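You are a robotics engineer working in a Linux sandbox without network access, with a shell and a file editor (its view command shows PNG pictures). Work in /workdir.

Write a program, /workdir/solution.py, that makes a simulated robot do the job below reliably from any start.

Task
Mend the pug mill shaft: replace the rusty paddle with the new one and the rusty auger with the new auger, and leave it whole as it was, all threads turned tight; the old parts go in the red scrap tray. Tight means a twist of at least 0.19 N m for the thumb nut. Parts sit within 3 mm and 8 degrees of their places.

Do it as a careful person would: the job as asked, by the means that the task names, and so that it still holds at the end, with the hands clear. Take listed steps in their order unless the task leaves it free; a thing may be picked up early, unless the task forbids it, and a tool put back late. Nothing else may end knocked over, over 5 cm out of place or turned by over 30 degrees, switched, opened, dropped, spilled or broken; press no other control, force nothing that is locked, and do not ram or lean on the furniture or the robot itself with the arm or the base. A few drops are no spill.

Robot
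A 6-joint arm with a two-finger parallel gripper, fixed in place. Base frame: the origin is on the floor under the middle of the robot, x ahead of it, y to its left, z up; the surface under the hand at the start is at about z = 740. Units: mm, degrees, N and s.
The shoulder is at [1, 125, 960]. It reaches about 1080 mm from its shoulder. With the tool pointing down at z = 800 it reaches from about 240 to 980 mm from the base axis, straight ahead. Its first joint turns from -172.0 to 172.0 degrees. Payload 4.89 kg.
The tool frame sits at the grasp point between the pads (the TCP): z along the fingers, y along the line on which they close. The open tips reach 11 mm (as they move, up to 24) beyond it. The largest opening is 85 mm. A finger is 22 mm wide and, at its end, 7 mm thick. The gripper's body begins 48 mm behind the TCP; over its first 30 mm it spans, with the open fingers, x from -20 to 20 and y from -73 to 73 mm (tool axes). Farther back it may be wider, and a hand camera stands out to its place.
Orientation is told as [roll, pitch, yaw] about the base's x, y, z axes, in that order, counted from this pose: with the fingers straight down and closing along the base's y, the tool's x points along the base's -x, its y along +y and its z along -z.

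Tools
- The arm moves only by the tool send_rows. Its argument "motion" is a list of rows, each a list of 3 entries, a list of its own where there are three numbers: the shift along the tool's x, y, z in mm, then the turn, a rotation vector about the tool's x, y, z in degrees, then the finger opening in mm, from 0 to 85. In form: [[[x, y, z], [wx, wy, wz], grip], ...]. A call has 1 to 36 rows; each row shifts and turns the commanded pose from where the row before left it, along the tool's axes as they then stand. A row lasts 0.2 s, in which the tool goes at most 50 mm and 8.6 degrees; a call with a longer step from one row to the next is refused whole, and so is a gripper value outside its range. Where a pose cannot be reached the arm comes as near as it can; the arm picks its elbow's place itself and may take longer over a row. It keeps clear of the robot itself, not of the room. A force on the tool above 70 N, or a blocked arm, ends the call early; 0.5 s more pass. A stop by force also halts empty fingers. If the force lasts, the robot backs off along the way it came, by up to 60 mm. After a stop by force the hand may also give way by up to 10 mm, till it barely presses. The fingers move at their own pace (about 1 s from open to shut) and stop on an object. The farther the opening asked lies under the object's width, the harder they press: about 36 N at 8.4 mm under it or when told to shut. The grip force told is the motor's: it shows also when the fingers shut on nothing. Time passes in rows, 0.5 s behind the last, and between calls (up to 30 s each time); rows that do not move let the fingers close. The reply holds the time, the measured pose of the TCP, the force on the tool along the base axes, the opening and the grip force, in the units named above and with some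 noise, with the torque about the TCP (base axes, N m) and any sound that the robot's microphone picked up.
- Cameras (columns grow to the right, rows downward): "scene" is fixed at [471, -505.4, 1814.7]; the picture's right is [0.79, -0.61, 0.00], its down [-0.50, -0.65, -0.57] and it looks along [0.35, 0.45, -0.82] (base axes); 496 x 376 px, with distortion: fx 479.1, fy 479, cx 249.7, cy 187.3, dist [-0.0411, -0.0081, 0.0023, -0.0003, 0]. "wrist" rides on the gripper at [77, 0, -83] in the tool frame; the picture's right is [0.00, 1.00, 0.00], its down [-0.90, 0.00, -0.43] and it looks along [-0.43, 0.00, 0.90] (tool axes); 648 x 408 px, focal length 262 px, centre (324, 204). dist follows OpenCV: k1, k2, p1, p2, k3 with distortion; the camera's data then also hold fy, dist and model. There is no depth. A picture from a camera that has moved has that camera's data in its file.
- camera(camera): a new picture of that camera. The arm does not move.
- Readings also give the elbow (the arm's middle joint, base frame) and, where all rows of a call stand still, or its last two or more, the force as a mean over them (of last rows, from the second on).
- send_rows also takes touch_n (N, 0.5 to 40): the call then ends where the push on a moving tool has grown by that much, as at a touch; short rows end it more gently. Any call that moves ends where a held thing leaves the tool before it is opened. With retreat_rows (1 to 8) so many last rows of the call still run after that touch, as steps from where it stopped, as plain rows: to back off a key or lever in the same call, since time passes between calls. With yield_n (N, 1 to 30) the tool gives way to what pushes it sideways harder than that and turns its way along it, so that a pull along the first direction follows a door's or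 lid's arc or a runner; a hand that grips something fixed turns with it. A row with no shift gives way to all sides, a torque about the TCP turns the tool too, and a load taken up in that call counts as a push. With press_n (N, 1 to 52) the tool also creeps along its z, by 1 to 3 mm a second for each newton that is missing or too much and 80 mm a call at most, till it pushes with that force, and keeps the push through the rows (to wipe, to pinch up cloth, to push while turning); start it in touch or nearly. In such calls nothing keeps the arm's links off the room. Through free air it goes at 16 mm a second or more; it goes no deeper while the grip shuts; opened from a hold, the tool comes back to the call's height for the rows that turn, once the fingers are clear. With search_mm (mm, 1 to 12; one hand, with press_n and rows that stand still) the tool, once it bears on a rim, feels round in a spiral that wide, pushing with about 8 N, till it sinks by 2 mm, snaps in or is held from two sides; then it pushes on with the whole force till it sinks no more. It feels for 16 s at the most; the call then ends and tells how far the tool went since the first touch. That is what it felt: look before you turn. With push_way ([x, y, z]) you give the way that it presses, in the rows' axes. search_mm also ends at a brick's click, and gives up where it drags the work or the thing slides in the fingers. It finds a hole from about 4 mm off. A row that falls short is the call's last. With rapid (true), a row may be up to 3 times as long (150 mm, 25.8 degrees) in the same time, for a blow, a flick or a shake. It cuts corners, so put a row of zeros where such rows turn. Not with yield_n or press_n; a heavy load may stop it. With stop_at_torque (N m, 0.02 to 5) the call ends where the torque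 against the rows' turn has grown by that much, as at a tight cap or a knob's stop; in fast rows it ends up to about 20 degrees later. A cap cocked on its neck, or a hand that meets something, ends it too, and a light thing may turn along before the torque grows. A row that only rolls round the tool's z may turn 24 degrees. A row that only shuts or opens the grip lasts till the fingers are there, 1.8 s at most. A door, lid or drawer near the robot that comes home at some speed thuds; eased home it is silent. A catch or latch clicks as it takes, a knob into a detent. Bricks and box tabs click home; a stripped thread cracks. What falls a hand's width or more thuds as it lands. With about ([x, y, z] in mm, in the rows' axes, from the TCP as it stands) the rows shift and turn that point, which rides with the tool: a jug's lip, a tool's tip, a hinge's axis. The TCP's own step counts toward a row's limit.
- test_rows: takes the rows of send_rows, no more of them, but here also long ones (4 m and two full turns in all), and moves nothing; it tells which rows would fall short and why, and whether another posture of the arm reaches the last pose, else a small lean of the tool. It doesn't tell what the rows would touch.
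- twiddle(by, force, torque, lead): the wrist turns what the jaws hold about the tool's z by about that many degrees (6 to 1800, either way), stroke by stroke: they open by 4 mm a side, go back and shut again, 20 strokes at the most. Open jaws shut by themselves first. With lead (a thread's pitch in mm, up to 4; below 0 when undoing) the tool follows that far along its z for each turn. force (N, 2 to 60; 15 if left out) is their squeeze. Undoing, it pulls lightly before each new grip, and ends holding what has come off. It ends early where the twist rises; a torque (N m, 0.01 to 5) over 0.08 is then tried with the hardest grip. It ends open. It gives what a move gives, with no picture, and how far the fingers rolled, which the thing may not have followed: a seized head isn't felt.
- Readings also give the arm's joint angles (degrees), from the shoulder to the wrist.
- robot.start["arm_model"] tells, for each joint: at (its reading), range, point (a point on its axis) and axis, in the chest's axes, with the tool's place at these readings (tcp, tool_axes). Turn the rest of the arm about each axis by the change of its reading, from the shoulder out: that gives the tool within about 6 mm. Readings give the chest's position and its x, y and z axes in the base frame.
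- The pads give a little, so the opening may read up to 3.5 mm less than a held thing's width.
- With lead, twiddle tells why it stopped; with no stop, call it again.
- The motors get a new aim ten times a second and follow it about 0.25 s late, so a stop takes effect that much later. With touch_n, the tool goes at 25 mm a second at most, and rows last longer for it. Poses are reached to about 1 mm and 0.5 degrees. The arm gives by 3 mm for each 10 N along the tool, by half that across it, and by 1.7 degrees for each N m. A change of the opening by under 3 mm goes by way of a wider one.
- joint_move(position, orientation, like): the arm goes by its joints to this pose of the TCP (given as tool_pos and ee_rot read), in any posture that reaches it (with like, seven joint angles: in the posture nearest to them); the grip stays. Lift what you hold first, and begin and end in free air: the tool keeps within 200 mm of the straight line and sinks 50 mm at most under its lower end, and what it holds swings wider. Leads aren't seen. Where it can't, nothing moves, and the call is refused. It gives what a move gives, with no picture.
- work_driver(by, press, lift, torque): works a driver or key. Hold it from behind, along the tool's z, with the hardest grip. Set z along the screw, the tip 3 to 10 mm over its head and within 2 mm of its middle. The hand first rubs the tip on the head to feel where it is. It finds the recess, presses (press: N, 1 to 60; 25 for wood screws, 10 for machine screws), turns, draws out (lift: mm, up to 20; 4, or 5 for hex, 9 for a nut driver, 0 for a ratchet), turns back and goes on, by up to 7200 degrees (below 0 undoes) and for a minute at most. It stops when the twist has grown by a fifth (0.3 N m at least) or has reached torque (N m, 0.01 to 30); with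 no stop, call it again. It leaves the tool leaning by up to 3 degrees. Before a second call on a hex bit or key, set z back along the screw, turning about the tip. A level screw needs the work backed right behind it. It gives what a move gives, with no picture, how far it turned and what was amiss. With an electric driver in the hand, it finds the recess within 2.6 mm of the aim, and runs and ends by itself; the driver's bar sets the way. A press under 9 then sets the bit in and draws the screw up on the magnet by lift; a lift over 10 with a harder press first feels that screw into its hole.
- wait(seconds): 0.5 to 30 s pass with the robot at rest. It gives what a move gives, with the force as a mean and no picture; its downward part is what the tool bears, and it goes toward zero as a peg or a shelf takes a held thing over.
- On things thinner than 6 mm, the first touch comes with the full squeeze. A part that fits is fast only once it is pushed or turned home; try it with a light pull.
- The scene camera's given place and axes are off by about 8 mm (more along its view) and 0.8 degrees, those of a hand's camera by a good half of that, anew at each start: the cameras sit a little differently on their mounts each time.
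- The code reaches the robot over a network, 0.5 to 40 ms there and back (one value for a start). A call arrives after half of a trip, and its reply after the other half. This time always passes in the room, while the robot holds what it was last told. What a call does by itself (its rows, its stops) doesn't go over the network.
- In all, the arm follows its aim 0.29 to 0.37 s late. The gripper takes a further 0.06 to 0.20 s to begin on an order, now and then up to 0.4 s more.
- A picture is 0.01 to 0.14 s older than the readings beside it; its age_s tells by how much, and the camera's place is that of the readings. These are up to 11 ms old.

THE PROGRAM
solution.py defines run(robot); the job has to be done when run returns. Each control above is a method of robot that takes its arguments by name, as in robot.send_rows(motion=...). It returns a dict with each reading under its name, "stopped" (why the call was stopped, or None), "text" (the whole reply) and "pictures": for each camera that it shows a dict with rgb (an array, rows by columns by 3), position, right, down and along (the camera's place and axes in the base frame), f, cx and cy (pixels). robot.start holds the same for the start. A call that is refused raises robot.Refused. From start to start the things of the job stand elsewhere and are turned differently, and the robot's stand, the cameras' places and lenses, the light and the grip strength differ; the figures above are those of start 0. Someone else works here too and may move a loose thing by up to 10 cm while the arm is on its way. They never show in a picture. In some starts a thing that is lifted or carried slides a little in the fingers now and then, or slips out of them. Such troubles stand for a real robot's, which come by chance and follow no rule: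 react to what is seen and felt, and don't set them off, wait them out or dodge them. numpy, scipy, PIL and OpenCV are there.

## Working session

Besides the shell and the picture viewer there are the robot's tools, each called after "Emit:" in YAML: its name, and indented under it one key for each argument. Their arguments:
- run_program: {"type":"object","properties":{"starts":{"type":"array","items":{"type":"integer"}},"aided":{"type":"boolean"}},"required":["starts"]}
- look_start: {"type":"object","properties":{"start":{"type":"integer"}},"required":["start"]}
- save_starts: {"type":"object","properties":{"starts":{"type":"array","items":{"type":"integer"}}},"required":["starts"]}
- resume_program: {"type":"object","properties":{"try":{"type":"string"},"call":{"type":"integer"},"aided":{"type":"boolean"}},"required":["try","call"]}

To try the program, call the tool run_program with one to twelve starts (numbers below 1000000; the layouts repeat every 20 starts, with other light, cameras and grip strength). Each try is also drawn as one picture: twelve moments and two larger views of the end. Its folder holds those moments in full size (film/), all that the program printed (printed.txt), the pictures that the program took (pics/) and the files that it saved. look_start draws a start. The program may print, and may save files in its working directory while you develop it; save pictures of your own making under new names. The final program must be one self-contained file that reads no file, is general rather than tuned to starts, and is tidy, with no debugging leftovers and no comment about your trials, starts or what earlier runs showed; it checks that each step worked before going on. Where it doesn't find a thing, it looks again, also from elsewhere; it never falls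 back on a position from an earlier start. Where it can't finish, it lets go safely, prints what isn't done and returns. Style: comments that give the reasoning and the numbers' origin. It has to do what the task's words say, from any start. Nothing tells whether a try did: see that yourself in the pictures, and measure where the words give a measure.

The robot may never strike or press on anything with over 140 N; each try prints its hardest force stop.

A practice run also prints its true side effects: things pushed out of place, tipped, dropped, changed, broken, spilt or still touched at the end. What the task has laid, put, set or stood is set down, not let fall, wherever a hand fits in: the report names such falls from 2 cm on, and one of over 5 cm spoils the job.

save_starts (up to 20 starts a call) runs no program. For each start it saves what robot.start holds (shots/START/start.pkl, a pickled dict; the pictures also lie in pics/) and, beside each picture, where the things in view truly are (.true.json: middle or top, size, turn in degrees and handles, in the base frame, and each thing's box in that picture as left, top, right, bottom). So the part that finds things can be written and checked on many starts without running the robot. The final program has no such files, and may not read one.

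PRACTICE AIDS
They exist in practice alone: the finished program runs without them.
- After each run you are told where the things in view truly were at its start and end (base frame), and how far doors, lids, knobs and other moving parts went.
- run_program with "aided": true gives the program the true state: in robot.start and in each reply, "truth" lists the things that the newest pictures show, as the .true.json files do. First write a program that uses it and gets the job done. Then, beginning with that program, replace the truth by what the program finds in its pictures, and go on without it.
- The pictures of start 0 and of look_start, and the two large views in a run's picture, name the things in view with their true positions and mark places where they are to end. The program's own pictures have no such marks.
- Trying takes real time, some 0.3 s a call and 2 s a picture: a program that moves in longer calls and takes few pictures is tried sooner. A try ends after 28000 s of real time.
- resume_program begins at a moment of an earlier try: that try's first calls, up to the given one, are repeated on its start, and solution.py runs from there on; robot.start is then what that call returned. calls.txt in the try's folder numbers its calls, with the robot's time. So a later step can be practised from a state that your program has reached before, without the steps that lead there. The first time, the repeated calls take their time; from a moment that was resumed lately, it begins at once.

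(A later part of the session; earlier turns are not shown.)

```bash
cd /workdir && cat src/e_arm.py; cat dev/lib.py dev/mont.py; cat dev/base.py
```

```text
# ---------------------------------------------------------------------------------------------
# The arm
# ---------------------------------------------------------------------------------------------

class Setback(Exception):
    """A step didn't work, but it may when it is begun anew."""


class Slipped(Setback):
    """The held part has left the fingers."""


class GiveUp(Exception):
    """The job can't be finished."""


class Kinematics:
    """The six joints, elbow up and wrist down as at the start. Lengths are those of arm_model."""

    UPPER, FORE, ASIDE, WRIST, HAND = 425.0, 392.0, 134.0, 100.0, 242.0

    def __init__(self, start):
        model = start["arm_model"]
        self.origin = np.add(start["chest position"], model["point"][0])
        self.low, self.high = np.delete(model["range"], 2, axis=0).T + [[7], [-7]]
        # With the elbow or the wrist nearly straight the tool can't be steered finely.
        self.low[2], self.low[4], self.high[4] = 16, 20, 160

    def joints(self, tool):
        """The joint angles for a pose of the tool, or None if it is out of range."""
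        wrist = tool[:3, 3] - self.HAND * tool[:3, 2] - self.origin
        radius = np.hypot(*wrist[:2])
        if radius < 300:  # nearer in, the hand would meet the robot's own stand
            return None
        first = bearing(wrist) - np.degrees(np.arcsin(self.ASIDE / radius))
        out, side = heading(first), heading(first + 90)
        link = np.cross(tool[:3, 2], side)
        link /= np.linalg.norm(link) + 1e-9
        end = wrist - self.WRIST * link
        far, high = end @ out, end[2]
        bend = (far ** 2 + high ** 2 - self.UPPER ** 2 - self.FORE ** 2) / (2 * self.UPPER * self.FORE)
        if abs(bend) > 1:
            return None
        third = np.arccos(bend)
        second = np.arctan2(far, high) - np.arctan2(self.FORE * np.sin(third), self.UPPER + self.FORE * bend)
        q = np.degrees([0, second, third, second + third + np.arctan2(link[2], link @ out),
                        np.arccos(np.clip(tool[:3, 2] @ side, -1, 1)),
                        np.arctan2(link @ tool[:3, 1], -link @ tool[:3, 0])])
        q[0], q[3] = wrap(first), wrap(q[3] - 100) + 100
        return q if (q > self.low).all() and (q < self.high).all() else None

    def links(self, q):
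        """The tool's pose, and the points between which the arm's links run from the elbow on."""
        out, side = heading(q[0]), heading(q[0] + 90)

        def way(angle):
            return np.sin(np.radians(angle)) * out + np.cos(np.radians(angle)) * UP

        elbow = self.origin + self.UPPER * way(q[1])
        end = elbow + self.FORE * way(q[1] + q[2])
        link = way(q[1] + q[2] - q[3] + 90)
        wrist = end + self.ASIDE * side + self.WRIST * link
        z = rot(-link * q[4]) @ side
        x = rot(z * q[5]) @ -link
        return (pose(wrist + self.HAND * z, np.array([x, np.cross(z, x), z]).T),
                np.array([elbow, end, end + self.ASIDE * side, wrist, wrist + 50 * z]))


class Arm:
    """Sends rows, and keeps the commanded pose (`aim`) and the latest readings (`at` is the pose)."""

    SIDEWAYS_GIVE = 0.15  # mm a newton, across the tool

    def __init__(self, robot):
        self.robot = robot
        self.kinematics = Kinematics(robot.start)
        self.read(robot.start)
        self.aim, self.asked, self.held_width = self.at, min(self.opening, 85.0), None

    def read(self, reply):
        axes = Rotation.from_euler("xyz", reply["ee_rot"], degrees=True).as_matrix() @ TOOL_DOWN
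        self.at = pose(reply["tool_pos"], axes)
        self.q = np.delete(reply["joint angles"], 2)
        self.force = np.array(reply.get("mean force", reply["contact_force"]))
        self.moment, self.opening = np.array(reply["moment"]), reply["width"]

    def follow(self, poses, **options):
        """Go through the poses, one a row. True if it got there, False if a touch or force ended it."""
        for first in range(0, len(poses), 36):
            chunk = poses[first:first + 36]
            steps = [inv(a) @ b for a, b in zip([self.aim, *chunk], chunk)]
            reply = self.robot.send_rows(motion=[[step[:3, 3].round(4).tolist(), rotvec(step).round(4).tolist(),
                                                  float(self.asked)] for step in steps], **options)
            self.read(reply)
            self.aim = self.at if reply["stopped"] else chunk[-1]
            if self.held_width is not None and self.opening < self.held_width - 6:
                self.held_width = None
                raise Slipped("it left the fingers")
            if reply["stopped"]:
                return False
        return True

    def line(self, target, step=12.0, turn=4.0, **options):
        """Go straight to a pose, by at most `step` mm and `turn` degrees a row."""
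        start = self.aim
        distance, angle = apart(start, target)
        count = int(max(distance / step, angle / turn)) + 1
        shift, spin = target[:3, 3] - start[:3, 3], rotvec(inv(start) @ target)
        return self.follow([pose(start[:3, 3] + s * shift, start[:3, :3] @ rot(s * spin))
                            for s in np.arange(1, count + 1) / count], **options)

    def settle(self, target, within=0.5, **options):
        """Take out the 1 to 3 mm by which the arm misses its aim after a move."""
        for _ in range(4):
            miss = self.at[:3, 3] - target[:3, 3]
            if np.hypot(*miss[:2]) < within and abs(miss[2]) < 1 and apart(self.at, target)[1] < 0.6:
                break
            self.aim = self.at
            self.line(target, **options)
        self.aim = self.at

    def feel(self, rows=3):
        """The mean force on the tool at rest."""
        self.follow([self.aim] * rows)
        return self.force

    def open(self, opening):
        self.held_width = None
        if abs(opening - self.asked) > 0.1:
            self.asked = opening
            self.follow([self.aim])

    def shut(self, width):
        """Grip with the full force. True if something of about this width is between the pads."""
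        self.asked = 0.0
        self.follow([self.aim])
        if abs(self.opening - width) > 2:
            self.feel()  # the fingers are sometimes late
        # The pads give by up to 3.5 mm.
        self.held_width = self.opening if -4.5 < self.opening - width < 3 else None
        return self.held_width is not None

    def roll(self, angle, pitch=0.0, turn=23.5, about=(0, 0, 0), **options):
        """Turn about a line along the tool's z, advancing by `pitch` mm a turn."""
        count = int(abs(angle) / turn) + 1
        return self.follow([self.aim @ upright(about + UP * pitch * a / 360, a) @ pose(-np.array(about))
                            for a in angle * np.arange(1, count + 1) / count], **options)


class Room:
    """What the arm has to keep clear of: the table, and points on the surfaces of the things."""

    LINK_RADIUS = 62  # the wrist's housings, with their caps

    def __init__(self, kinematics, table, bodies):
        self.kinematics, self.table = kinematics, table
        self.points = np.vstack([np.empty((0, 3))] + [apply(frame, mesh.cloud(16 if mesh is LEAFLET else 6))
                                                      for mesh, frame in bodies])

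    def gap(self, frame, boxes, most=60.0):
        """The least distance, up to `most`, of the things from boxes given in that frame."""
        local = apply(inv(frame), self.points)
        local = local[((local > boxes.min((0, 1)) - most) & (local < boxes.max((0, 1)) + most)).all(1), None]
        outside = np.maximum(np.maximum(boxes[:, 0] - local, local - boxes[:, 1]), 0)
        return np.sqrt((outside ** 2).sum(2).min(initial=most ** 2))

    def part_gap(self, kind, frame, most=60.0):
        """The same for a part, leaving out what it stands on. The auger and the nut count as drums."""
        local = apply(inv(frame), self.points)
        local = local[self.points[:, 2] > apply(frame, kind.mesh.corners)[:, 2].min() + 2]
        outside = np.maximum(np.maximum(kind.low - local, local - kind.high), 0)
        if kind is not PADDLE_KIND:
            outside[:, 0], outside[:, 1] = np.maximum(np.hypot(*local[:, :2].T) - kind.high[0], 0), 0
        return np.sqrt((outside ** 2).sum(1).min(initial=most ** 2))

    def clearance(self, tool, opening, load=None, q=None):
        """The room round the arm, the hand and its load (kind, pose in the tool), or -1 out of reach.

        The finger tips may come close to the table: they count only when they are within 1 mm."""
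        q = self.kinematics.joints(tool) if q is None else q
        if q is None:
            return -1.0
        boxes = hand_boxes(opening)
        lowest = tool[2, 3] + np.minimum(*(boxes * tool[2, :3]).swapaxes(0, 1)).sum(1) - self.table
        gaps = [self.gap(tool, boxes), 2 * lowest[4:].min(), 0.0 if lowest[:4].min() < 1 else np.inf]
        joints = self.kinematics.links(q)[1]
        balls = np.vstack([np.linspace(a, b, n) for a, b, n in zip(joints, joints[1:], (9, 3, 3, 2))])
        gaps.append(balls[:, 2].min() - self.table - self.LINK_RADIUS)
        gaps.append(cdist(balls, self.points[::3]).min(initial=np.inf) - self.LINK_RADIUS)
        if load is not None:
            kind, frame = load[0], tool @ load[1]
            gaps.append(self.gap(frame, np.array([[kind.low, kind.high]])))
            gaps.append(apply(frame, kind.mesh.corners)[:, 2].min() - self.table)
        return min(gaps)

    def leg(self, a, b):
        """Joint angles, row by row, from a to b: gently off and gently to a halt."""
        samples = [self.kinematics.links(q)[0] for q in np.linspace(a, b, 7)]
        # A row may go 50 mm and 8.6 degrees; the easing runs 4/3 of the mean pace in the middle.
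        rows = max(max(d / 46, angle / 8) for d, angle in map(apart, samples, samples[1:])) * 6
        count = int(rows * 4 / 3) + 2
        middles = (np.arange(count) + 0.5) / count
        pace = np.minimum(1, 4 * np.minimum(middles, 1 - middles))
        return list(a + np.outer(np.cumsum(pace) / pace.sum(), b - a))

    def over(self, tool, height):
        """Joint angles for the tool raised to that height, and drawn in as far as it takes."""
        inward = -heading(bearing(tool[:3, 3]))
        for back in range(0, 301, 20):
            q = self.kinematics.joints(shifted(tool, UP * max(0, height - tool[2, 3]) + back * inward))
            if q is not None:
                return q
        return None

    def route(self, start, goal, opening, load=None):
        """Tool poses, row by row, of a free way from the joint angles `start` to a pose, or None."""
        end = self.kinematics.joints(goal)
        if end is None:
            return None
        here = self.kinematics.links(start)[0]
        ends = [(here, self.clearance(here, opening, load, start)), (goal, self.clearance(goal, opening, load))]

        def free(q):
            # 30 mm all round, for the arm cuts corners; less only close to the two ends.
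            tool = self.kinematics.links(q)[0]
            wanted = min([30] + [gap - 3 + 0.1 * apart(tool, frame)[0] for frame, gap in ends])
            return self.clearance(tool, opening, load, q) >= wanted

        heights = [None] + [self.table + h for h in (130, 220, 310, 400)]
        choices = sorted(itertools.product(range(len(heights)), repeat=2), key=lambda c: (max(c), sum(c)))
        for first, last in choices:
            vias = [self.over(tool, heights[k]) for tool, k in ((here, first), (goal, last)) if k]
            if any(q is None for q in vias):
                continue
            stops = [start, *vias, end]
            rows = [q for a, b in zip(stops, stops[1:]) if np.abs(a - b).max() > 0.3 for q in self.leg(a, b)]
            if all(map(free, rows[::4])) and all(map(free, rows)):
                return [self.kinematics.links(q)[0] for q in rows]
        return None

import pickle,json,glob,sys,time
for f in sorted(glob.glob('/workdir/src/*.py')): exec(compile(open(f).read(),f,'exec'))
np.set_printoptions(precision=2,suppress=True,linewidth=200)
def draw(v,B,sc=1.5,others=()):
    im=v.rgb[...,::-1].copy(); B=list(B)
    im=cv2.resize(im,None,fx=sc,fy=sc,interpolation=cv2.INTER_CUBIC).clip(0,255).astype(np.uint8)
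    for k,(m,T) in enumerate(B):
        for x,y in v.project(apply(T,v.edge_points(m,T,B[:k]+B[k+1:]+list(others),4)[0])): cv2.circle(im,(int(((x+.5)*sc-.5)*16),int(((y+.5)*sc-.5)*16)),10,(0,255,0),-1,cv2.LINE_AA,4)
    return im
import sys,pickle,numpy as np,cv2
# usage: mont.py out cols scale files...
out,cols,sc=sys.argv[1],int(sys.argv[2]),float(sys.argv[3])
ims=[]
for f in sys.argv[4:]:
    crop=None
    if ':' in f: f,c=f.split(':'); crop=list(map(int,c.split(',')))
    im=pickle.load(open(f,'rb'))['rgb'][...,::-1] if f.endswith('pkl') else cv2.imread(f)
    if crop: im=im[crop[1]:crop[3],crop[0]:crop[2]]
    im=cv2.resize(np.ascontiguousarray(im),None,fx=sc,fy=sc,interpolation=cv2.INTER_CUBIC if sc>=1 else cv2.INTER_AREA)
    cv2.putText(im,f.replace('runs/','')[-40:],(3,12),0,0.4,(0,255,255),1)
    ims.append(im)
H=max(i.shape[0] for i in ims);W=max(i.shape[1] for i in ims)
M=np.zeros((H*((len(ims)+cols-1)//cols),W*cols,3),np.uint8)
for k,i in enumerate(ims): M[k//cols*H:k//cols*H+i.shape[0],k%cols*W:k%cols*W+i.shape[1]]=i
cv2.imwrite(out,M)
import numpy as np, pickle, json
from scipy.spatial.transform import Rotation as Rot
np.set_printoptions(precision=2,suppress=True,linewidth=200)
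R0=np.diag([-1.,1.,-1.])
def rpy2R(r): return Rot.from_euler('xyz',r,degrees=True).as_matrix()@R0
def R2rpy(R): return Rot.from_matrix(R@R0).as_euler('xyz',degrees=True)
def down(yaw,pitch=0): return rpy2R([0,pitch,yaw])
class Arm:
    def __init__(s,robot):
        s.r=robot; s.n=0; s.take(robot.start); s.grip=85 if robot.start['width']>80 else None
        s.sync()
    def sync(s): s.cp=s.p.copy(); s.cR=s.R.copy()
    def take(s,o):
        s.o=o; s.p=np.array(o['tool_pos'],float); s.R=rpy2R(o['ee_rot']); return o
    def rows(s,p,R,grip,step=45,turn=8):
        d=np.asarray(p,float)-s.cp; w=Rot.from_matrix(s.cR.T@R).as_rotvec(degrees=True)
        n=int(max(1,np.ceil(np.linalg.norm(d)/step),np.ceil(np.linalg.norm(w)/turn)))
        out=[];Rc=s.cR.copy()
        for i in range(n):
            out.append([list(map(float,Rc.T@d/n)),list(map(float,w/n)),float(grip)])
            Rc=Rc@Rot.from_rotvec(w/n,degrees=True).as_matrix()
        return out
    def send(s,rows,tag='',**k):
        o=s.take(s.r.send_rows(motion=rows,**k)); s.log(tag); return o
    def log(s,tag=''):
        o=s.o
        extra=[l for l in o['text'].split('\n') if not l.startswith('stopped') and l.split(':')[0] not in('t','tool_pos','ee_rot','contact_force','moment','width','grasp_force','joint angles','elbow','chest position','chest axes',"joints allow a turn about the tool's z of")]
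        print(tag,'t',o['t'],o['tool_pos'],'e',np.round(s.p-s.cp,1),np.round(Rot.from_matrix(s.R@s.cR.T).as_rotvec(degrees=True),1),'F',o['contact_force'],'M',o['moment'],'w',o['width'],o['grasp_force'],(o['stopped'] or '')[:90],extra or '')
    def move(s,p=None,R=None,grip=None,step=45,turn=8,still=0,**k):
        if grip is not None: s.grip=grip
        p=s.cp if p is None else np.array(p,float); R=s.cR if R is None else R
        rows=s.rows(p,R,s.grip,step,turn)
        rows+=[[[0,0,0],[0,0,0],s.grip]]*still
        s.cp=p;s.cR=R
        for i in range(0,len(rows),36):
            o=s.send(rows[i:i+36],**k)
            if o['stopped']: s.sync(); break
        return o
    def fix(s,p,R,n=2):
        for i in range(n):
            s.move(s.cp+np.array(p)-s.p,R@s.R.T@s.cR,still=1,tag='fix')
    def hand(s,g,n=1,**k):
        s.grip=g; return s.send([[[0,0,0],[0,0,0],g]]*n,**k)
    def snap(s,name,cam='wrist'):
        o=s.r.camera(camera=cam); pic=dict(o['pictures'][cam]); pic['tool_pos']=s.p; pic['tool_R']=s.R; pic['truth']=o.get('truth'); pic['width']=s.o['width']
        pickle.dump(pic,open(f'{name}.pkl','wb')); s.truth=o.get('truth'); return o
    def tr(s,*names):
        for t in s.truth or []:
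            if t['name'] in names: print('   TRUE',t['name'],t['centre'],t['yaw'],t['tilt'],t['foot_top_z'])
```

```bash
cd /workdir && cat dump.py; python dump.py | head -150; cat dev/e5.py dev/e6.py; cat shots/0/pics/000_scene.true.json | head -80
```

```text
import json,pickle,numpy as np
for s in range(20):
    d=pickle.load(open(f'shots/{s}/start.pkl','rb'))
    th={}
    for c in ('scene','wrist'):
        for t in json.load(open(f'shots/{s}/pics/000_{c}.true.json'))['things']:
            th.setdefault((t['name'],tuple(t.get('centre',t.get('top')))),[t,''])[1]+=c[0]
    sc=d['pictures']['scene']
    print('==',s,d['tool_pos'],d['ee_rot'],d['chest position'],'scene',sc['position'],sc['f'],sc['rgb'].shape,'wf',d['pictures']['wrist']['f'],d['pictures']['wrist']['rgb'].shape, d['joint angles'])
    for k,(t,c) in sorted(th.items(),key=lambda kv:(kv[0][1])):
        print('   ',t['name'],k[1],t['size'],t['yaw'],c)
== 0 [361.8, 290.4, 1244.0] [0.0, 0.0, 0.0] [-0.0, -0.2, 960.0] scene [ 471.  -505.4 1814.7] 479.1 (376, 496, 3) wf 262.4 (408, 648, 3) [25.2, -10.8, 0.0, 84.8, 73.9, 90.0, 25.2]
    paddle (683.0, -99.0, 754.0) [132.0, 36.0, 28.0] 152.0 sw
    paddle (800.0, 100.0, 794.0) [132.0, 36.0, 28.0] -90.0 sw
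    paddle (800.0, 100.0, 822.0) [132.0, 36.0, 28.0] 0.0 sw
    rusty paddle (800.0, 100.0, 850.0) [132.0, 36.0, 28.0] -90.0 sw
    paddle (800.0, 100.0, 878.0) [132.0, 36.0, 28.0] 0.0 sw
    rusty auger (800.0, 100.0, 919.0) [92.0, 92.0, 54.0] -90.0 sw
    thumb nut (800.0, 100.0, 955.0) [36.0, 36.0, 17.0] -90.0 sw
    red scrap tray (800.0, 410.0, 744.0) [184.0, 174.0] -90.0 sw
    auger (915.0, -47.0, 767.0) [92.0, 92.0, 54.0] -73.0 sw
== 1 [217.1, 479.8, 1155.0] [0.0, 0.0, 0.0] [-0.1, -0.3, 960.0] scene [ 748.  -426.3 1675.9] 479.1 (376, 496, 3) wf 262.4 (408, 648, 3) [56.5, -0.7, 0.0, 88.9, 88.2, 90.0, 56.5]
    red scrap tray (170.0, 891.0, 744.0) [184.0, 174.0] -45.0 sw
    paddle (343.0, 537.0, 754.0) [132.0, 36.0, 28.0] -45.0 sw
    paddle (389.0, 672.0, 794.0) [132.0, 36.0, 28.0] -45.0 sw
    paddle (389.0, 672.0, 822.0) [132.0, 36.0, 28.0] 45.0 sw
    rusty paddle (389.0, 672.0, 850.0) [132.0, 36.0, 28.0] -45.0 sw
    paddle (389.0, 672.0, 878.0) [132.0, 36.0, 28.0] 45.0 sw
    rusty auger (389.0, 672.0, 919.0) [92.0, 92.0, 54.0] -45.0 sw
    thumb nut (389.0, 672.0, 955.0) [36.0, 36.0, 17.0] -45.0 sw
    auger (641.0, 444.0, 767.0) [92.0, 92.0, 54.0] -60.0 sw
== 2 [449.6, 86.9, 1178.4] [0.0, 0.0, 0.0] [0.0, 0.1, 959.8] scene [1327.6  165.8 1517.9] 372.0 (376, 496, 3) wf 262.4 (408, 648, 3) [-7.0, -15.4, 0.0, 98.0, 82.6, 90.0, -7.0]
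    red scrap tray (90.0, 650.0, 744.0) [184.0, 174.0] 0.0 sw
    paddle (400.0, 650.0, 794.0) [132.0, 36.0, 28.0] 0.0 sw
    paddle (400.0, 650.0, 822.0) [132.0, 36.0, 28.0] 90.0 sw
    rusty paddle (400.0, 650.0, 850.0) [132.0, 36.0, 28.0] 0.0 sw
    paddle (400.0, 650.0, 878.0) [132.0, 36.0, 28.0] 90.0 sw
    rusty auger (400.0, 650.0, 919.0) [92.0, 92.0, 54.0] 0.0 sw
    thumb nut (400.0, 650.0, 955.0) [36.0, 36.0, 17.0] 0.0 sw
    paddle (602.0, 451.0, 754.0) [132.0, 36.0, 28.0] -12.0 sw
    auger (628.0, 702.0, 767.0) [92.0, 92.0, 54.0] 140.0 sw
== 3 [223.0, 418.7, 1219.3] [0.0, 0.0, 0.0] [0.0, 0.1, 960.0] scene [1070.7 -186.1 1655.6] 479.1 (376, 496, 3) wf 262.4 (408, 648, 3) [51.4, -7.4, 0.0, 85.7, 78.2, 90.0, 51.4]
    red scrap tray (170.0, 962.0, 744.0) [184.0, 174.0] -45.0 sw
    paddle (389.0, 742.0, 794.0) [132.0, 36.0, 28.0] -45.0 sw
    paddle (389.0, 742.0, 822.0) [132.0, 36.0, 28.0] 45.0 sw
    rusty paddle (389.0, 742.0, 850.0) [132.0, 36.0, 28.0] -45.0 sw
    paddle (389.0, 742.0, 878.0) [132.0, 36.0, 28.0] 45.0 sw
    rusty auger (389.0, 742.0, 919.0) [92.0, 92.0, 54.0] -45.0 sw
    thumb nut (389.0, 742.0, 955.0) [36.0, 36.0, 17.0] -45.0 sw
    auger (510.0, 628.0, 767.0) [92.0, 92.0, 54.0] 132.0 sw
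    paddle (582.0, 702.0, 754.0) [132.0, 36.0, 28.0] -37.0 sw
== 4 [459.9, -190.0, 1240.1] [-0.1, 0.0, 0.0] [0.3, -0.1, 960.0] scene [ 403.   672.7 1641.3] 411.4 (376, 496, 3) wf 262.4 (408, 648, 3) [-42.9, -7.7, 0.0, 82.8, 75.1, 90.0, -42.9]
    paddle (758.0, -203.0, 754.0) [132.0, 36.0, 28.0] 53.0 sw
    paddle (800.0, 50.0, 794.0) [132.0, 36.0, 28.0] -90.0 sw
    paddle (800.0, 50.0, 822.0) [132.0, 36.0, 28.0] 0.0 sw
    rusty paddle (800.0, 50.0, 850.0) [132.0, 36.0, 28.0] -90.0 sw
    paddle (800.0, 50.0, 878.0) [132.0, 36.0, 28.0] 0.0 sw
    rusty auger (800.0, 50.0, 919.0) [92.0, 92.0, 54.0] -90.0 sw
    thumb nut (800.0, 50.0, 955.0) [36.0, 36.0, 17.0] -90.0 sw
    red scrap tray (800.0, 360.0, 744.0) [184.0, 174.0] -90.0 sw
    auger (892.0, -127.0, 767.0) [92.0, 92.0, 54.0] -34.0 sw
== 5 [435.1, 23.0, 1248.4] [0.0, 0.0, 0.0] [0.0, -0.0, 960.0] scene [-160.5 -785.9 1733.1] 365.1 (376, 496, 3) wf 262.4 (408, 648, 3) [-17.3, -16.6, 0.0, 88.3, 71.8, 90.0, -17.4]
    paddle (394.0, -430.0, 754.0) [132.0, 36.0, 28.0] -27.0 sw
    auger (503.0, -711.0, 767.0) [92.0, 92.0, 54.0] 128.0 sw
    paddle (601.0, -530.0, 794.0) [132.0, 36.0, 28.0] -135.0 sw
    paddle (601.0, -530.0, 822.0) [132.0, 36.0, 28.0] -45.0 sw
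    rusty paddle (601.0, -530.0, 850.0) [132.0, 36.0, 28.0] -135.0 sw
    paddle (601.0, -530.0, 878.0) [132.0, 36.0, 28.0] -45.0 sw
    rusty auger (601.0, -530.0, 919.0) [92.0, 92.0, 54.0] -135.0 sw
    thumb nut (601.0, -530.0, 955.0) [36.0, 36.0, 17.0] -135.0 sw
    red scrap tray (820.0, -311.0, 744.0) [184.0, 174.0] -135.0 sw
== 6 [472.4, 43.4, 1232.8] [0.0, 0.0, 0.0] [0.1, -0.1, 960.0] scene [ 153.4 1011.9 1534.4] 388.6 (376, 496, 3) wf 262.4 (408, 648, 3) [-12.9, -11.8, 0.0, 87.2, 75.4, 90.0, -12.9]
    paddle (700.0, 450.0, 794.0) [132.0, 36.0, 28.0] -90.0 sw
    paddle (700.0, 450.0, 822.0) [132.0, 36.0, 28.0] 0.0 sw
    rusty paddle (700.0, 450.0, 850.0) [132.0, 36.0, 28.0] -90.0 sw
    paddle (700.0, 450.0, 878.0) [132.0, 36.0, 28.0] 0.0 sw
    rusty auger (700.0, 450.0, 919.0) [92.0, 92.0, 54.0] -90.0 sw
    thumb nut (700.0, 450.0, 955.0) [36.0, 36.0, 17.0] -90.0 sw
    red scrap tray (700.0, 760.0, 744.0) [184.0, 174.0] -90.0 sw
    paddle (773.0, 271.0, 754.0) [132.0, 36.0, 28.0] -130.0 sw
    auger (931.0, 478.0, 767.0) [92.0, 92.0, 54.0] -176.0 sw
== 7 [555.3, -185.7, 1192.6] [0.0, 0.0, 0.0] [-0.0, 0.2, 960.0] scene [ 193.9  951.6 1640.8] 479.1 (376, 496, 3) wf 262.4 (408, 648, 3) [-35.2, 3.1, 0.0, 79.6, 82.7, 90.0, -35.2]
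    paddle (700.0, -50.0, 794.0) [132.0, 36.0, 28.0] -90.0 sw
    paddle (700.0, -50.0, 822.0) [132.0, 36.0, 28.0] 0.0 sw
    rusty paddle (700.0, -50.0, 850.0) [132.0, 36.0, 28.0] -90.0 sw
    paddle (700.0, -50.0, 878.0) [132.0, 36.0, 28.0] 0.0 sw
    rusty auger (700.0, -50.0, 919.0) [92.0, 92.0, 54.0] -90.0 sw
    thumb nut (700.0, -50.0, 955.0) [36.0, 36.0, 17.0] -90.0 sw
    red scrap tray (700.0, 260.0, 744.0) [184.0, 174.0] -90.0 sw
    auger (796.0, -338.0, 767.0) [92.0, 92.0, 54.0] -134.0 sw
    paddle (944.0, 12.0, 754.0) [132.0, 36.0, 28.0] 88.0 sw
== 8 [-186.5, -753.2, 1151.0] [0.0, 0.0, 0.0] [0.0, -0.1, 960.0] scene [ -575.3 -1143.8  2023.9] 479.1 (376, 496, 3) wf 262.4 (408, 648, 3) [-117.9, 48.9, 0.0, 18.0, 66.9, 90.0, -117.9]
    paddle (66.0, -860.0, 754.0) [132.0, 36.0, 28.0] -106.0 sw
    paddle (247.0, -813.0, 794.0) [132.0, 36.0, 28.0] -135.0 sw
    paddle (247.0, -813.0, 822.0) [132.0, 36.0, 28.0] -45.0 sw
    rusty paddle (247.0, -813.0, 850.0) [132.0, 36.0, 28.0] -135.0 sw
    paddle (247.0, -813.0, 878.0) [132.0, 36.0, 28.0] -45.0 sw
    rusty auger (247.0, -813.0, 919.0) [92.0, 92.0, 54.0] -135.0 sw
    thumb nut (247.0, -813.0, 955.0) [36.0, 36.0, 17.0] -135.0 sw
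    auger (404.0, -893.0, 767.0) [92.0, 92.0, 54.0] -127.0 sw
    red scrap tray (467.0, -594.0, 744.0) [184.0, 174.0] -135.0 sw
== 9 [393.5, -380.9, 1186.3] [0.0, 0.0, 0.0] [-0.1, 0.1, 959.9] scene [-691.2 -984.5 2226.4] 479.1 (376, 496, 3) wf 262.4 (408, 648, 3) [-64.1, -0.2, 0.0, 83.8, 83.7, 90.0, -64.1]
    paddle (276.0, -679.0, 754.0) [132.0, 36.0, 28.0] -76.0 sw
    auger (472.0, -770.0, 767.0) [92.0, 92.0, 54.0] -89.0 sw
    paddle (601.0, -530.0, 794.0) [132.0, 36.0, 28.0] -135.0 sw
    paddle (601.0, -530.0, 822.0) [132.0, 36.0, 28.0] -45.0 sw
    rusty paddle (601.0, -530.0, 850.0) [132.0, 36.0, 28.0] -135.0 sw
    paddle (601.0, -530.0, 878.0) [132.0, 36.0, 28.0] -45.0 sw
    rusty auger (601.0, -530.0, 919.0) [92.0, 92.0, 54.0] -135.0 sw
    thumb nut (601.0, -530.0, 955.0) [36.0, 36.0, 17.0] -135.0 sw
    red scrap tray (820.0, -311.0, 744.0) [184.0, 174.0] -135.0 sw
== 10 [468.2, -308.0, 1200.7] [0.0, 0.0, 0.0] [0.2, -0.0, 959.9] scene [-430.9 -689.8 1870.4] 479.1 (376, 496, 3) wf 262.4 (408, 648, 3) [-52.2, 0.8, 0.0, 80.7, 81.5, 90.0, -52.2]
    paddle (352.0, -512.0, 754.0) [132.0, 36.0, 28.0] 89.0 sw
    auger (562.0, -674.0, 767.0) [92.0, 92.0, 54.0] -57.0 sw
    paddle (601.0, -460.0, 794.0) [132.0, 36.0, 28.0] -135.0 sw
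    paddle (601.0, -460.0, 822.0) [132.0, 36.0, 28.0] -45.0 sw
    rusty paddle (601.0, -460.0, 850.0) [132.0, 36.0, 28.0] -135.0 sw
    paddle (601.0, -460.0, 878.0) [132.0, 36.0, 28.0] -45.0 sw
    rusty auger (601.0, -460.0, 919.0) [92.0, 92.0, 54.0] -135.0 sw
    thumb nut (601.0, -460.0, 955.0) [36.0, 36.0, 17.0] -135.0 sw
    red scrap tray (820.0, -240.0, 744.0) [184.0, 174.0] -135.0 sw
== 11 [408.4, -286.6, 1164.1] [0.0, 0.0, 0.0] [0.2, -0.0, 960.0] scene [1578.3   89.2 1997.2] 479.1 (376, 496, 3) wf 262.4 (408, 648, 3) [-56.7, -8.2, 0.0, 94.4, 86.3, 90.0, -56.8]
    auger (35.0, -800.0, 767.0) [92.0, 92.0, 54.0] 35.0 sw
    paddle (170.0, -525.0, 754.0) [132.0, 36.0, 28.0] -162.0 sw
    paddle (350.0, -700.0, 794.0) [132.0, 36.0, 28.0] -180.0 sw
    paddle (350.0, -700.0, 822.0) [132.0, 36.0, 28.0] -90.0 sw
    rusty paddle (350.0, -700.0, 850.0) [132.0, 36.0, 28.0] -180.0 sw
    paddle (350.0, -700.0, 878.0) [132.0, 36.0, 28.0] -90.0 sw
    rusty auger (350.0, -700.0, 919.0) [92.0, 92.0, 54.0] -180.0 sw
    thumb nut (350.0, -700.0, 955.0) [36.0, 36.0, 17.0] -180.0 sw
    red scrap tray (660.0, -700.0, 744.0) [184.0, 174.0] -180.0 sw
== 12 [243.6, 421.2, 1155.5] [0.0, 0.0, 0.0] [0.1, -0.0, 959.9] scene [ 958.5 -482.3 1750.7] 440.8 (376, 496, 3) wf 262.4 (408, 648, 3) [49.5, -7.1, 0.0, 94.8, 87.7, 90.0, 49.5]
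    red scrap tray (523.0, 467.0, 744.0) [184.0, 174.0] -45.0 sw
    paddle (702.0, 56.0, 754.0) [132.0, 36.0, 28.0] -24.0 sw
    paddle (742.0, 247.0, 794.0) [132.0, 36.0, 28.0] -45.0 sw
    paddle (742.0, 247.0, 822.0) [132.0, 36.0, 28.0] 45.0 sw
    rusty paddle (742.0, 247.0, 850.0) [132.0, 36.0, 28.0] -45.0 sw
    paddle (742.0, 247.0, 878.0) [132.0, 36.0, 28.0] 45.0 sw
    rusty auger (742.0, 247.0, 919.0) [92.0, 92.0, 54.0] -45.0 sw
    thumb nut (742.0, 247.0, 955.0) [36.0, 36.0, 17.0] -45.0 sw
    auger (928.0, 215.0, 767.0) [92.0, 92.0, 54.0] -35.0 sw
== 13 [148.8, 450.4, 1235.9] [0.0, 0.0, 0.0] [-0.1, -0.1, 960.1] scene [ 226.7 -432.9 1519.4] 471.0 (376, 496, 3) wf 262.4 (408, 648, 3) [61.9, -5.6, 0.0, 81.6, 76.0, 90.0, 61.9]
    paddle (608.0, 183.0, 754.0) [132.0, 36.0, 28.0] -22.0 sw
    paddle (650.0, 400.0, 794.0) [132.0, 36.0, 28.0] -90.0 sw
    paddle (650.0, 400.0, 822.0) [132.0, 36.0, 28.0] 0.0 sw
    rusty paddle (650.0, 400.0, 850.0) [132.0, 36.0, 28.0] -90.0 sw
    paddle (650.0, 400.0, 878.0) [132.0, 36.0, 28.0] 0.0 sw
    rusty auger (650.0, 400.0, 919.0) [92.0, 92.0, 54.0] -90.0 sw
    thumb nut (650.0, 400.0, 955.0) [36.0, 36.0, 17.0] -90.0 sw
    red scrap tray (650.0, 710.0, 744.0) [184.0, 174.0] -90.0 sw
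    auger (777.0, 244.0, 767.0) [92.0, 92.0, 54.0] -85.0 sw
== 14 [294.2, 360.7, 1165.0] [0.0, 0.0, 0.0] [-0.1, -0.0, 960.1] scene [-704.2  248.8 1693. ] 479.1 (376, 496, 3) wf 262.4 (408, 648, 3) [38.9, -11.1, 0.0, 96.7, 85.6, 90.0, 38.9]
    red scrap tray (40.0, 800.0, 744.0) [184.0, 174.0] 0.0 sw
    auger (347.0, 640.0, 767.0) [92.0, 92.0, 54.0] -107.0 sw
    paddle (350.0, 800.0, 794.0) [132.0, 36.0, 28.0] 0.0 sw
    paddle (350.0, 800.0, 822.0) [132.0, 36.0, 28.0] 90.0 sw
    rusty paddle (350.0, 800.0, 850.0) [132.0, 36.0, 28.0] 0.0 sw
    paddle (350.0, 800.0, 878.0) [132.0, 36.0, 28.0] 90.0 sw
    rusty auger (350.0, 800.0, 919.0) [92.0, 92.0, 54.0] 0.0 sw
    thumb nut (350.0, 800.0, 955.0) [36.0, 36.0, 17.0] 0.0 sw
    paddle (622.0, 797.0, 754.0) [132.0, 36.0, 28.0] -140.0 sw
def run(robot):
    a=Arm(robot); a.grip=0
    H0=np.array([800,100,878.]); G0=np.array([794.5,99.7,889.5]); Rg=Rot.from_rotvec([-.3,-.2,.2],degrees=True).as_matrix()@down(0,-42)
    def pose(off,w,z):
        Q=Rot.from_rotvec(w,degrees=True).as_matrix()
        return np.array([800+off[0],100+off[1],z])+Q@(G0-H0),Q@Rg
    lg=a.log
    for off,w in [((0,0),(0,0,0)),((2,0),(0,0,0)),((0,2),(0,0,0)),((-3.5,0),(0,0,0)),((2.5,-2.5),(0,0,0)),((0,0),(0,0,7)),((0,0),(0,0,-12)),((0,0),(0,4,0)),((0,0),(0,-8,0)),((6,0),(0,0,0))]:
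        print('==',off,w)
        a.log=lambda t='':None
        a.move(*pose(off,w,986)); a.fix(*pose(off,w,986),1)
        a.log=lg
        o=a.move(*pose(off,w,915),step=4,touch_n=15)
        if not o['stopped']: a.move(still=3)
        a.log=lambda t='':None
        a.move(a.cp+[0,0,997-a.cp[2]],step=10); a.snap('x')
        print('   ',[(t['centre'],t['yaw'],t['tilt']) for t in a.truth if t['name']=='paddle' and t['centre'][2]>870],a.p-G0+H0)
def roll(a,deg,lead=0,per=24,still=0,**k):
    n=int(np.ceil(abs(deg)/per))
    o=a.send([[[0,0,lead*deg/360/n],[0,0,deg/n],a.grip]]*n+[[[0,0,0],[0,0,0],a.grip]]*still,**k)
    return o
def run(robot):
    a=Arm(robot)
    a.log=lambda t='':print(t,'q6',a.o['joint angles'][6],'Mz',a.o['moment'][2],'Fz',a.o['contact_force'][2],'w',a.o['width'],(a.o['stopped'] or '')[:70],[l for l in a.o['text'].split('\n') if 'sound' in l or 'hear' in l or 'crack' in l or 'twist' in l or 'torque' in l and not l.startswith('stopped')] or '')
    a.move([800,100,1020],down(0),grip=50); a.move([800,100,974],step=10); a.fix([800,100,974],down(0),2); a.hand(0)
    for i in range(5): roll(a,-2,tag='undo')
    roll(a,-140,1.25,tag='undo')
    roll(a,200,1.25,stop_at_torque=0.12,tag='fast'); a.snap('x'); a.tr('thumb nut')
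    roll(a,-100,1.25,tag='undo')
    roll(a,150,1.25,per=5,stop_at_torque=0.12,tag='slow'); a.snap('x'); a.tr('thumb nut')
    roll(a,-35,1.25,tag='undo')
    for i in range(26): roll(a,4,per=2,tag='do')
    a.snap('x'); a.tr('thumb nut')
{"time_s": 0.0, "things": [{"name": "paddle", "centre": [800.0, 100.0, 794.0], "size": [132.0, 36.0, 28.0], "yaw": -90.0, "tilt": 0, "foot_top_z": [780.0, 808.0], "box": [202, 192, 233, 224]}, {"name": "paddle", "centre": [800.0, 100.0, 822.0], "size": [132.0, 36.0, 28.0], "yaw": 0.0, "tilt": 0, "foot_top_z": [808.0, 836.0], "box": [191, 181, 237, 213]}, {"name": "paddle", "centre": [683.0, -99.0, 754.0], "size": [132.0, 36.0, 28.0], "yaw": 152.0, "tilt": 0, "foot_top_z": [740.0, 768.0], "box": [194, 285, 251, 304]}, {"name": "paddle", "centre": [800.0, 100.0, 878.0], "size": [132.0, 36.0, 28.0], "yaw": 0.0, "tilt": 0, "foot_top_z": [864.0, 892.0], "box": [187, 168, 237, 200]}, {"name": "auger", "centre": [915.0, -47.0, 767.0], "size": [92.0, 92.0, 54.0], "yaw": -73.0, "tilt": 0, "foot_top_z": [740.0, 794.0], "box": [268, 211, 303, 243]}, {"name": "thumb nut", "centre": [800.0, 100.0, 955.0], "size": [36.0, 36.0, 17.0], "yaw": -90.0, "tilt": 0, "foot_top_z": [947.0, 964.0], "box": [202, 156, 219, 172]}, {"name": "rusty paddle", "centre": [800.0, 100.0, 850.0], "size": [132.0, 36.0, 28.0], "yaw": -90.0, "tilt": 0, "foot_top_z": [836.0, 864.0], "box": [206, 190, 232, 212]}, {"name": "rusty auger", "centre": [800.0, 100.0, 919.0], "size": [92.0, 92.0, 54.0], "yaw": -90.0, "tilt": 0, "foot_top_z": [892.0, 946.0], "box": [192, 160, 232, 193]}, {"name": "red scrap tray", "top": [800.0, 410.0, 744.0], "size": [184.0, 174.0], "yaw": -90.0}]}
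```

View /workdir/start0/pics/000_scene.png

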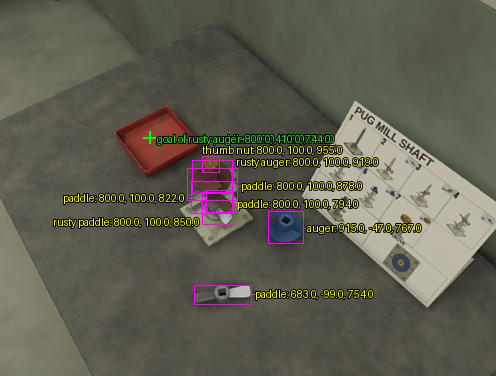

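```bash
cd /workdir && ls runs/*; python dev/mont.py /tmp/m.png 3 0.8 runs/002_start0/{a0,a1,a2,a3,a4,p0,p1,g0,g1,c0,c1}.pkl runs/003_start0/n0.pkl;  python dev/mont.py /tmp/m2.png 3 0.8 runs/005_start0/*.pkl
```

```text
runs/002_start0:
a0.pkl
a1.pkl
a2.pkl
a3.pkl
a4.pkl
c0.pkl
c1.pkl
calls.txt
film
film.png
g0.pkl
g1.pkl
p0.pkl
p1.pkl
pics
printed.txt
s.pkl
solution.py

runs/003_start0:
calls.txt
film
film.png
front36.pkl
front85.pkl
n0.pkl
n1.pkl
pics
printed.txt
side36.pkl
side85.pkl
solution.py
w36.pkl

runs/004_start0:
aug_down.pkl
aug_held.pkl
aug_held2.pkl
aug_top.pkl
calls.txt
film
film.png
n0.pkl
n1.pkl
n2.pkl
n3.pkl
n4.pkl
n5.pkl
nut_down.pkl
nut_held.pkl
nut_held2.pkl
pics
printed.txt
sh0.pkl
sh1.pkl
solution.py

runs/005_start0:
aug_down.pkl
aug_held.pkl
aug_held2.pkl
aug_top.pkl
calls.txt
film
film.png
nut_down.pkl
nut_held.pkl
nut_held2.pkl
pad_at.pkl
pad_held.pkl
pad_held2.pkl
pad_pre.pkl
pics
printed.txt
solution.py

runs/006_start0:
pics
printed.txt
solution.py
x.pkl

runs/007_start0:
calls.txt
film
film.png
pics
printed.txt
solution.py
x.pkl
```

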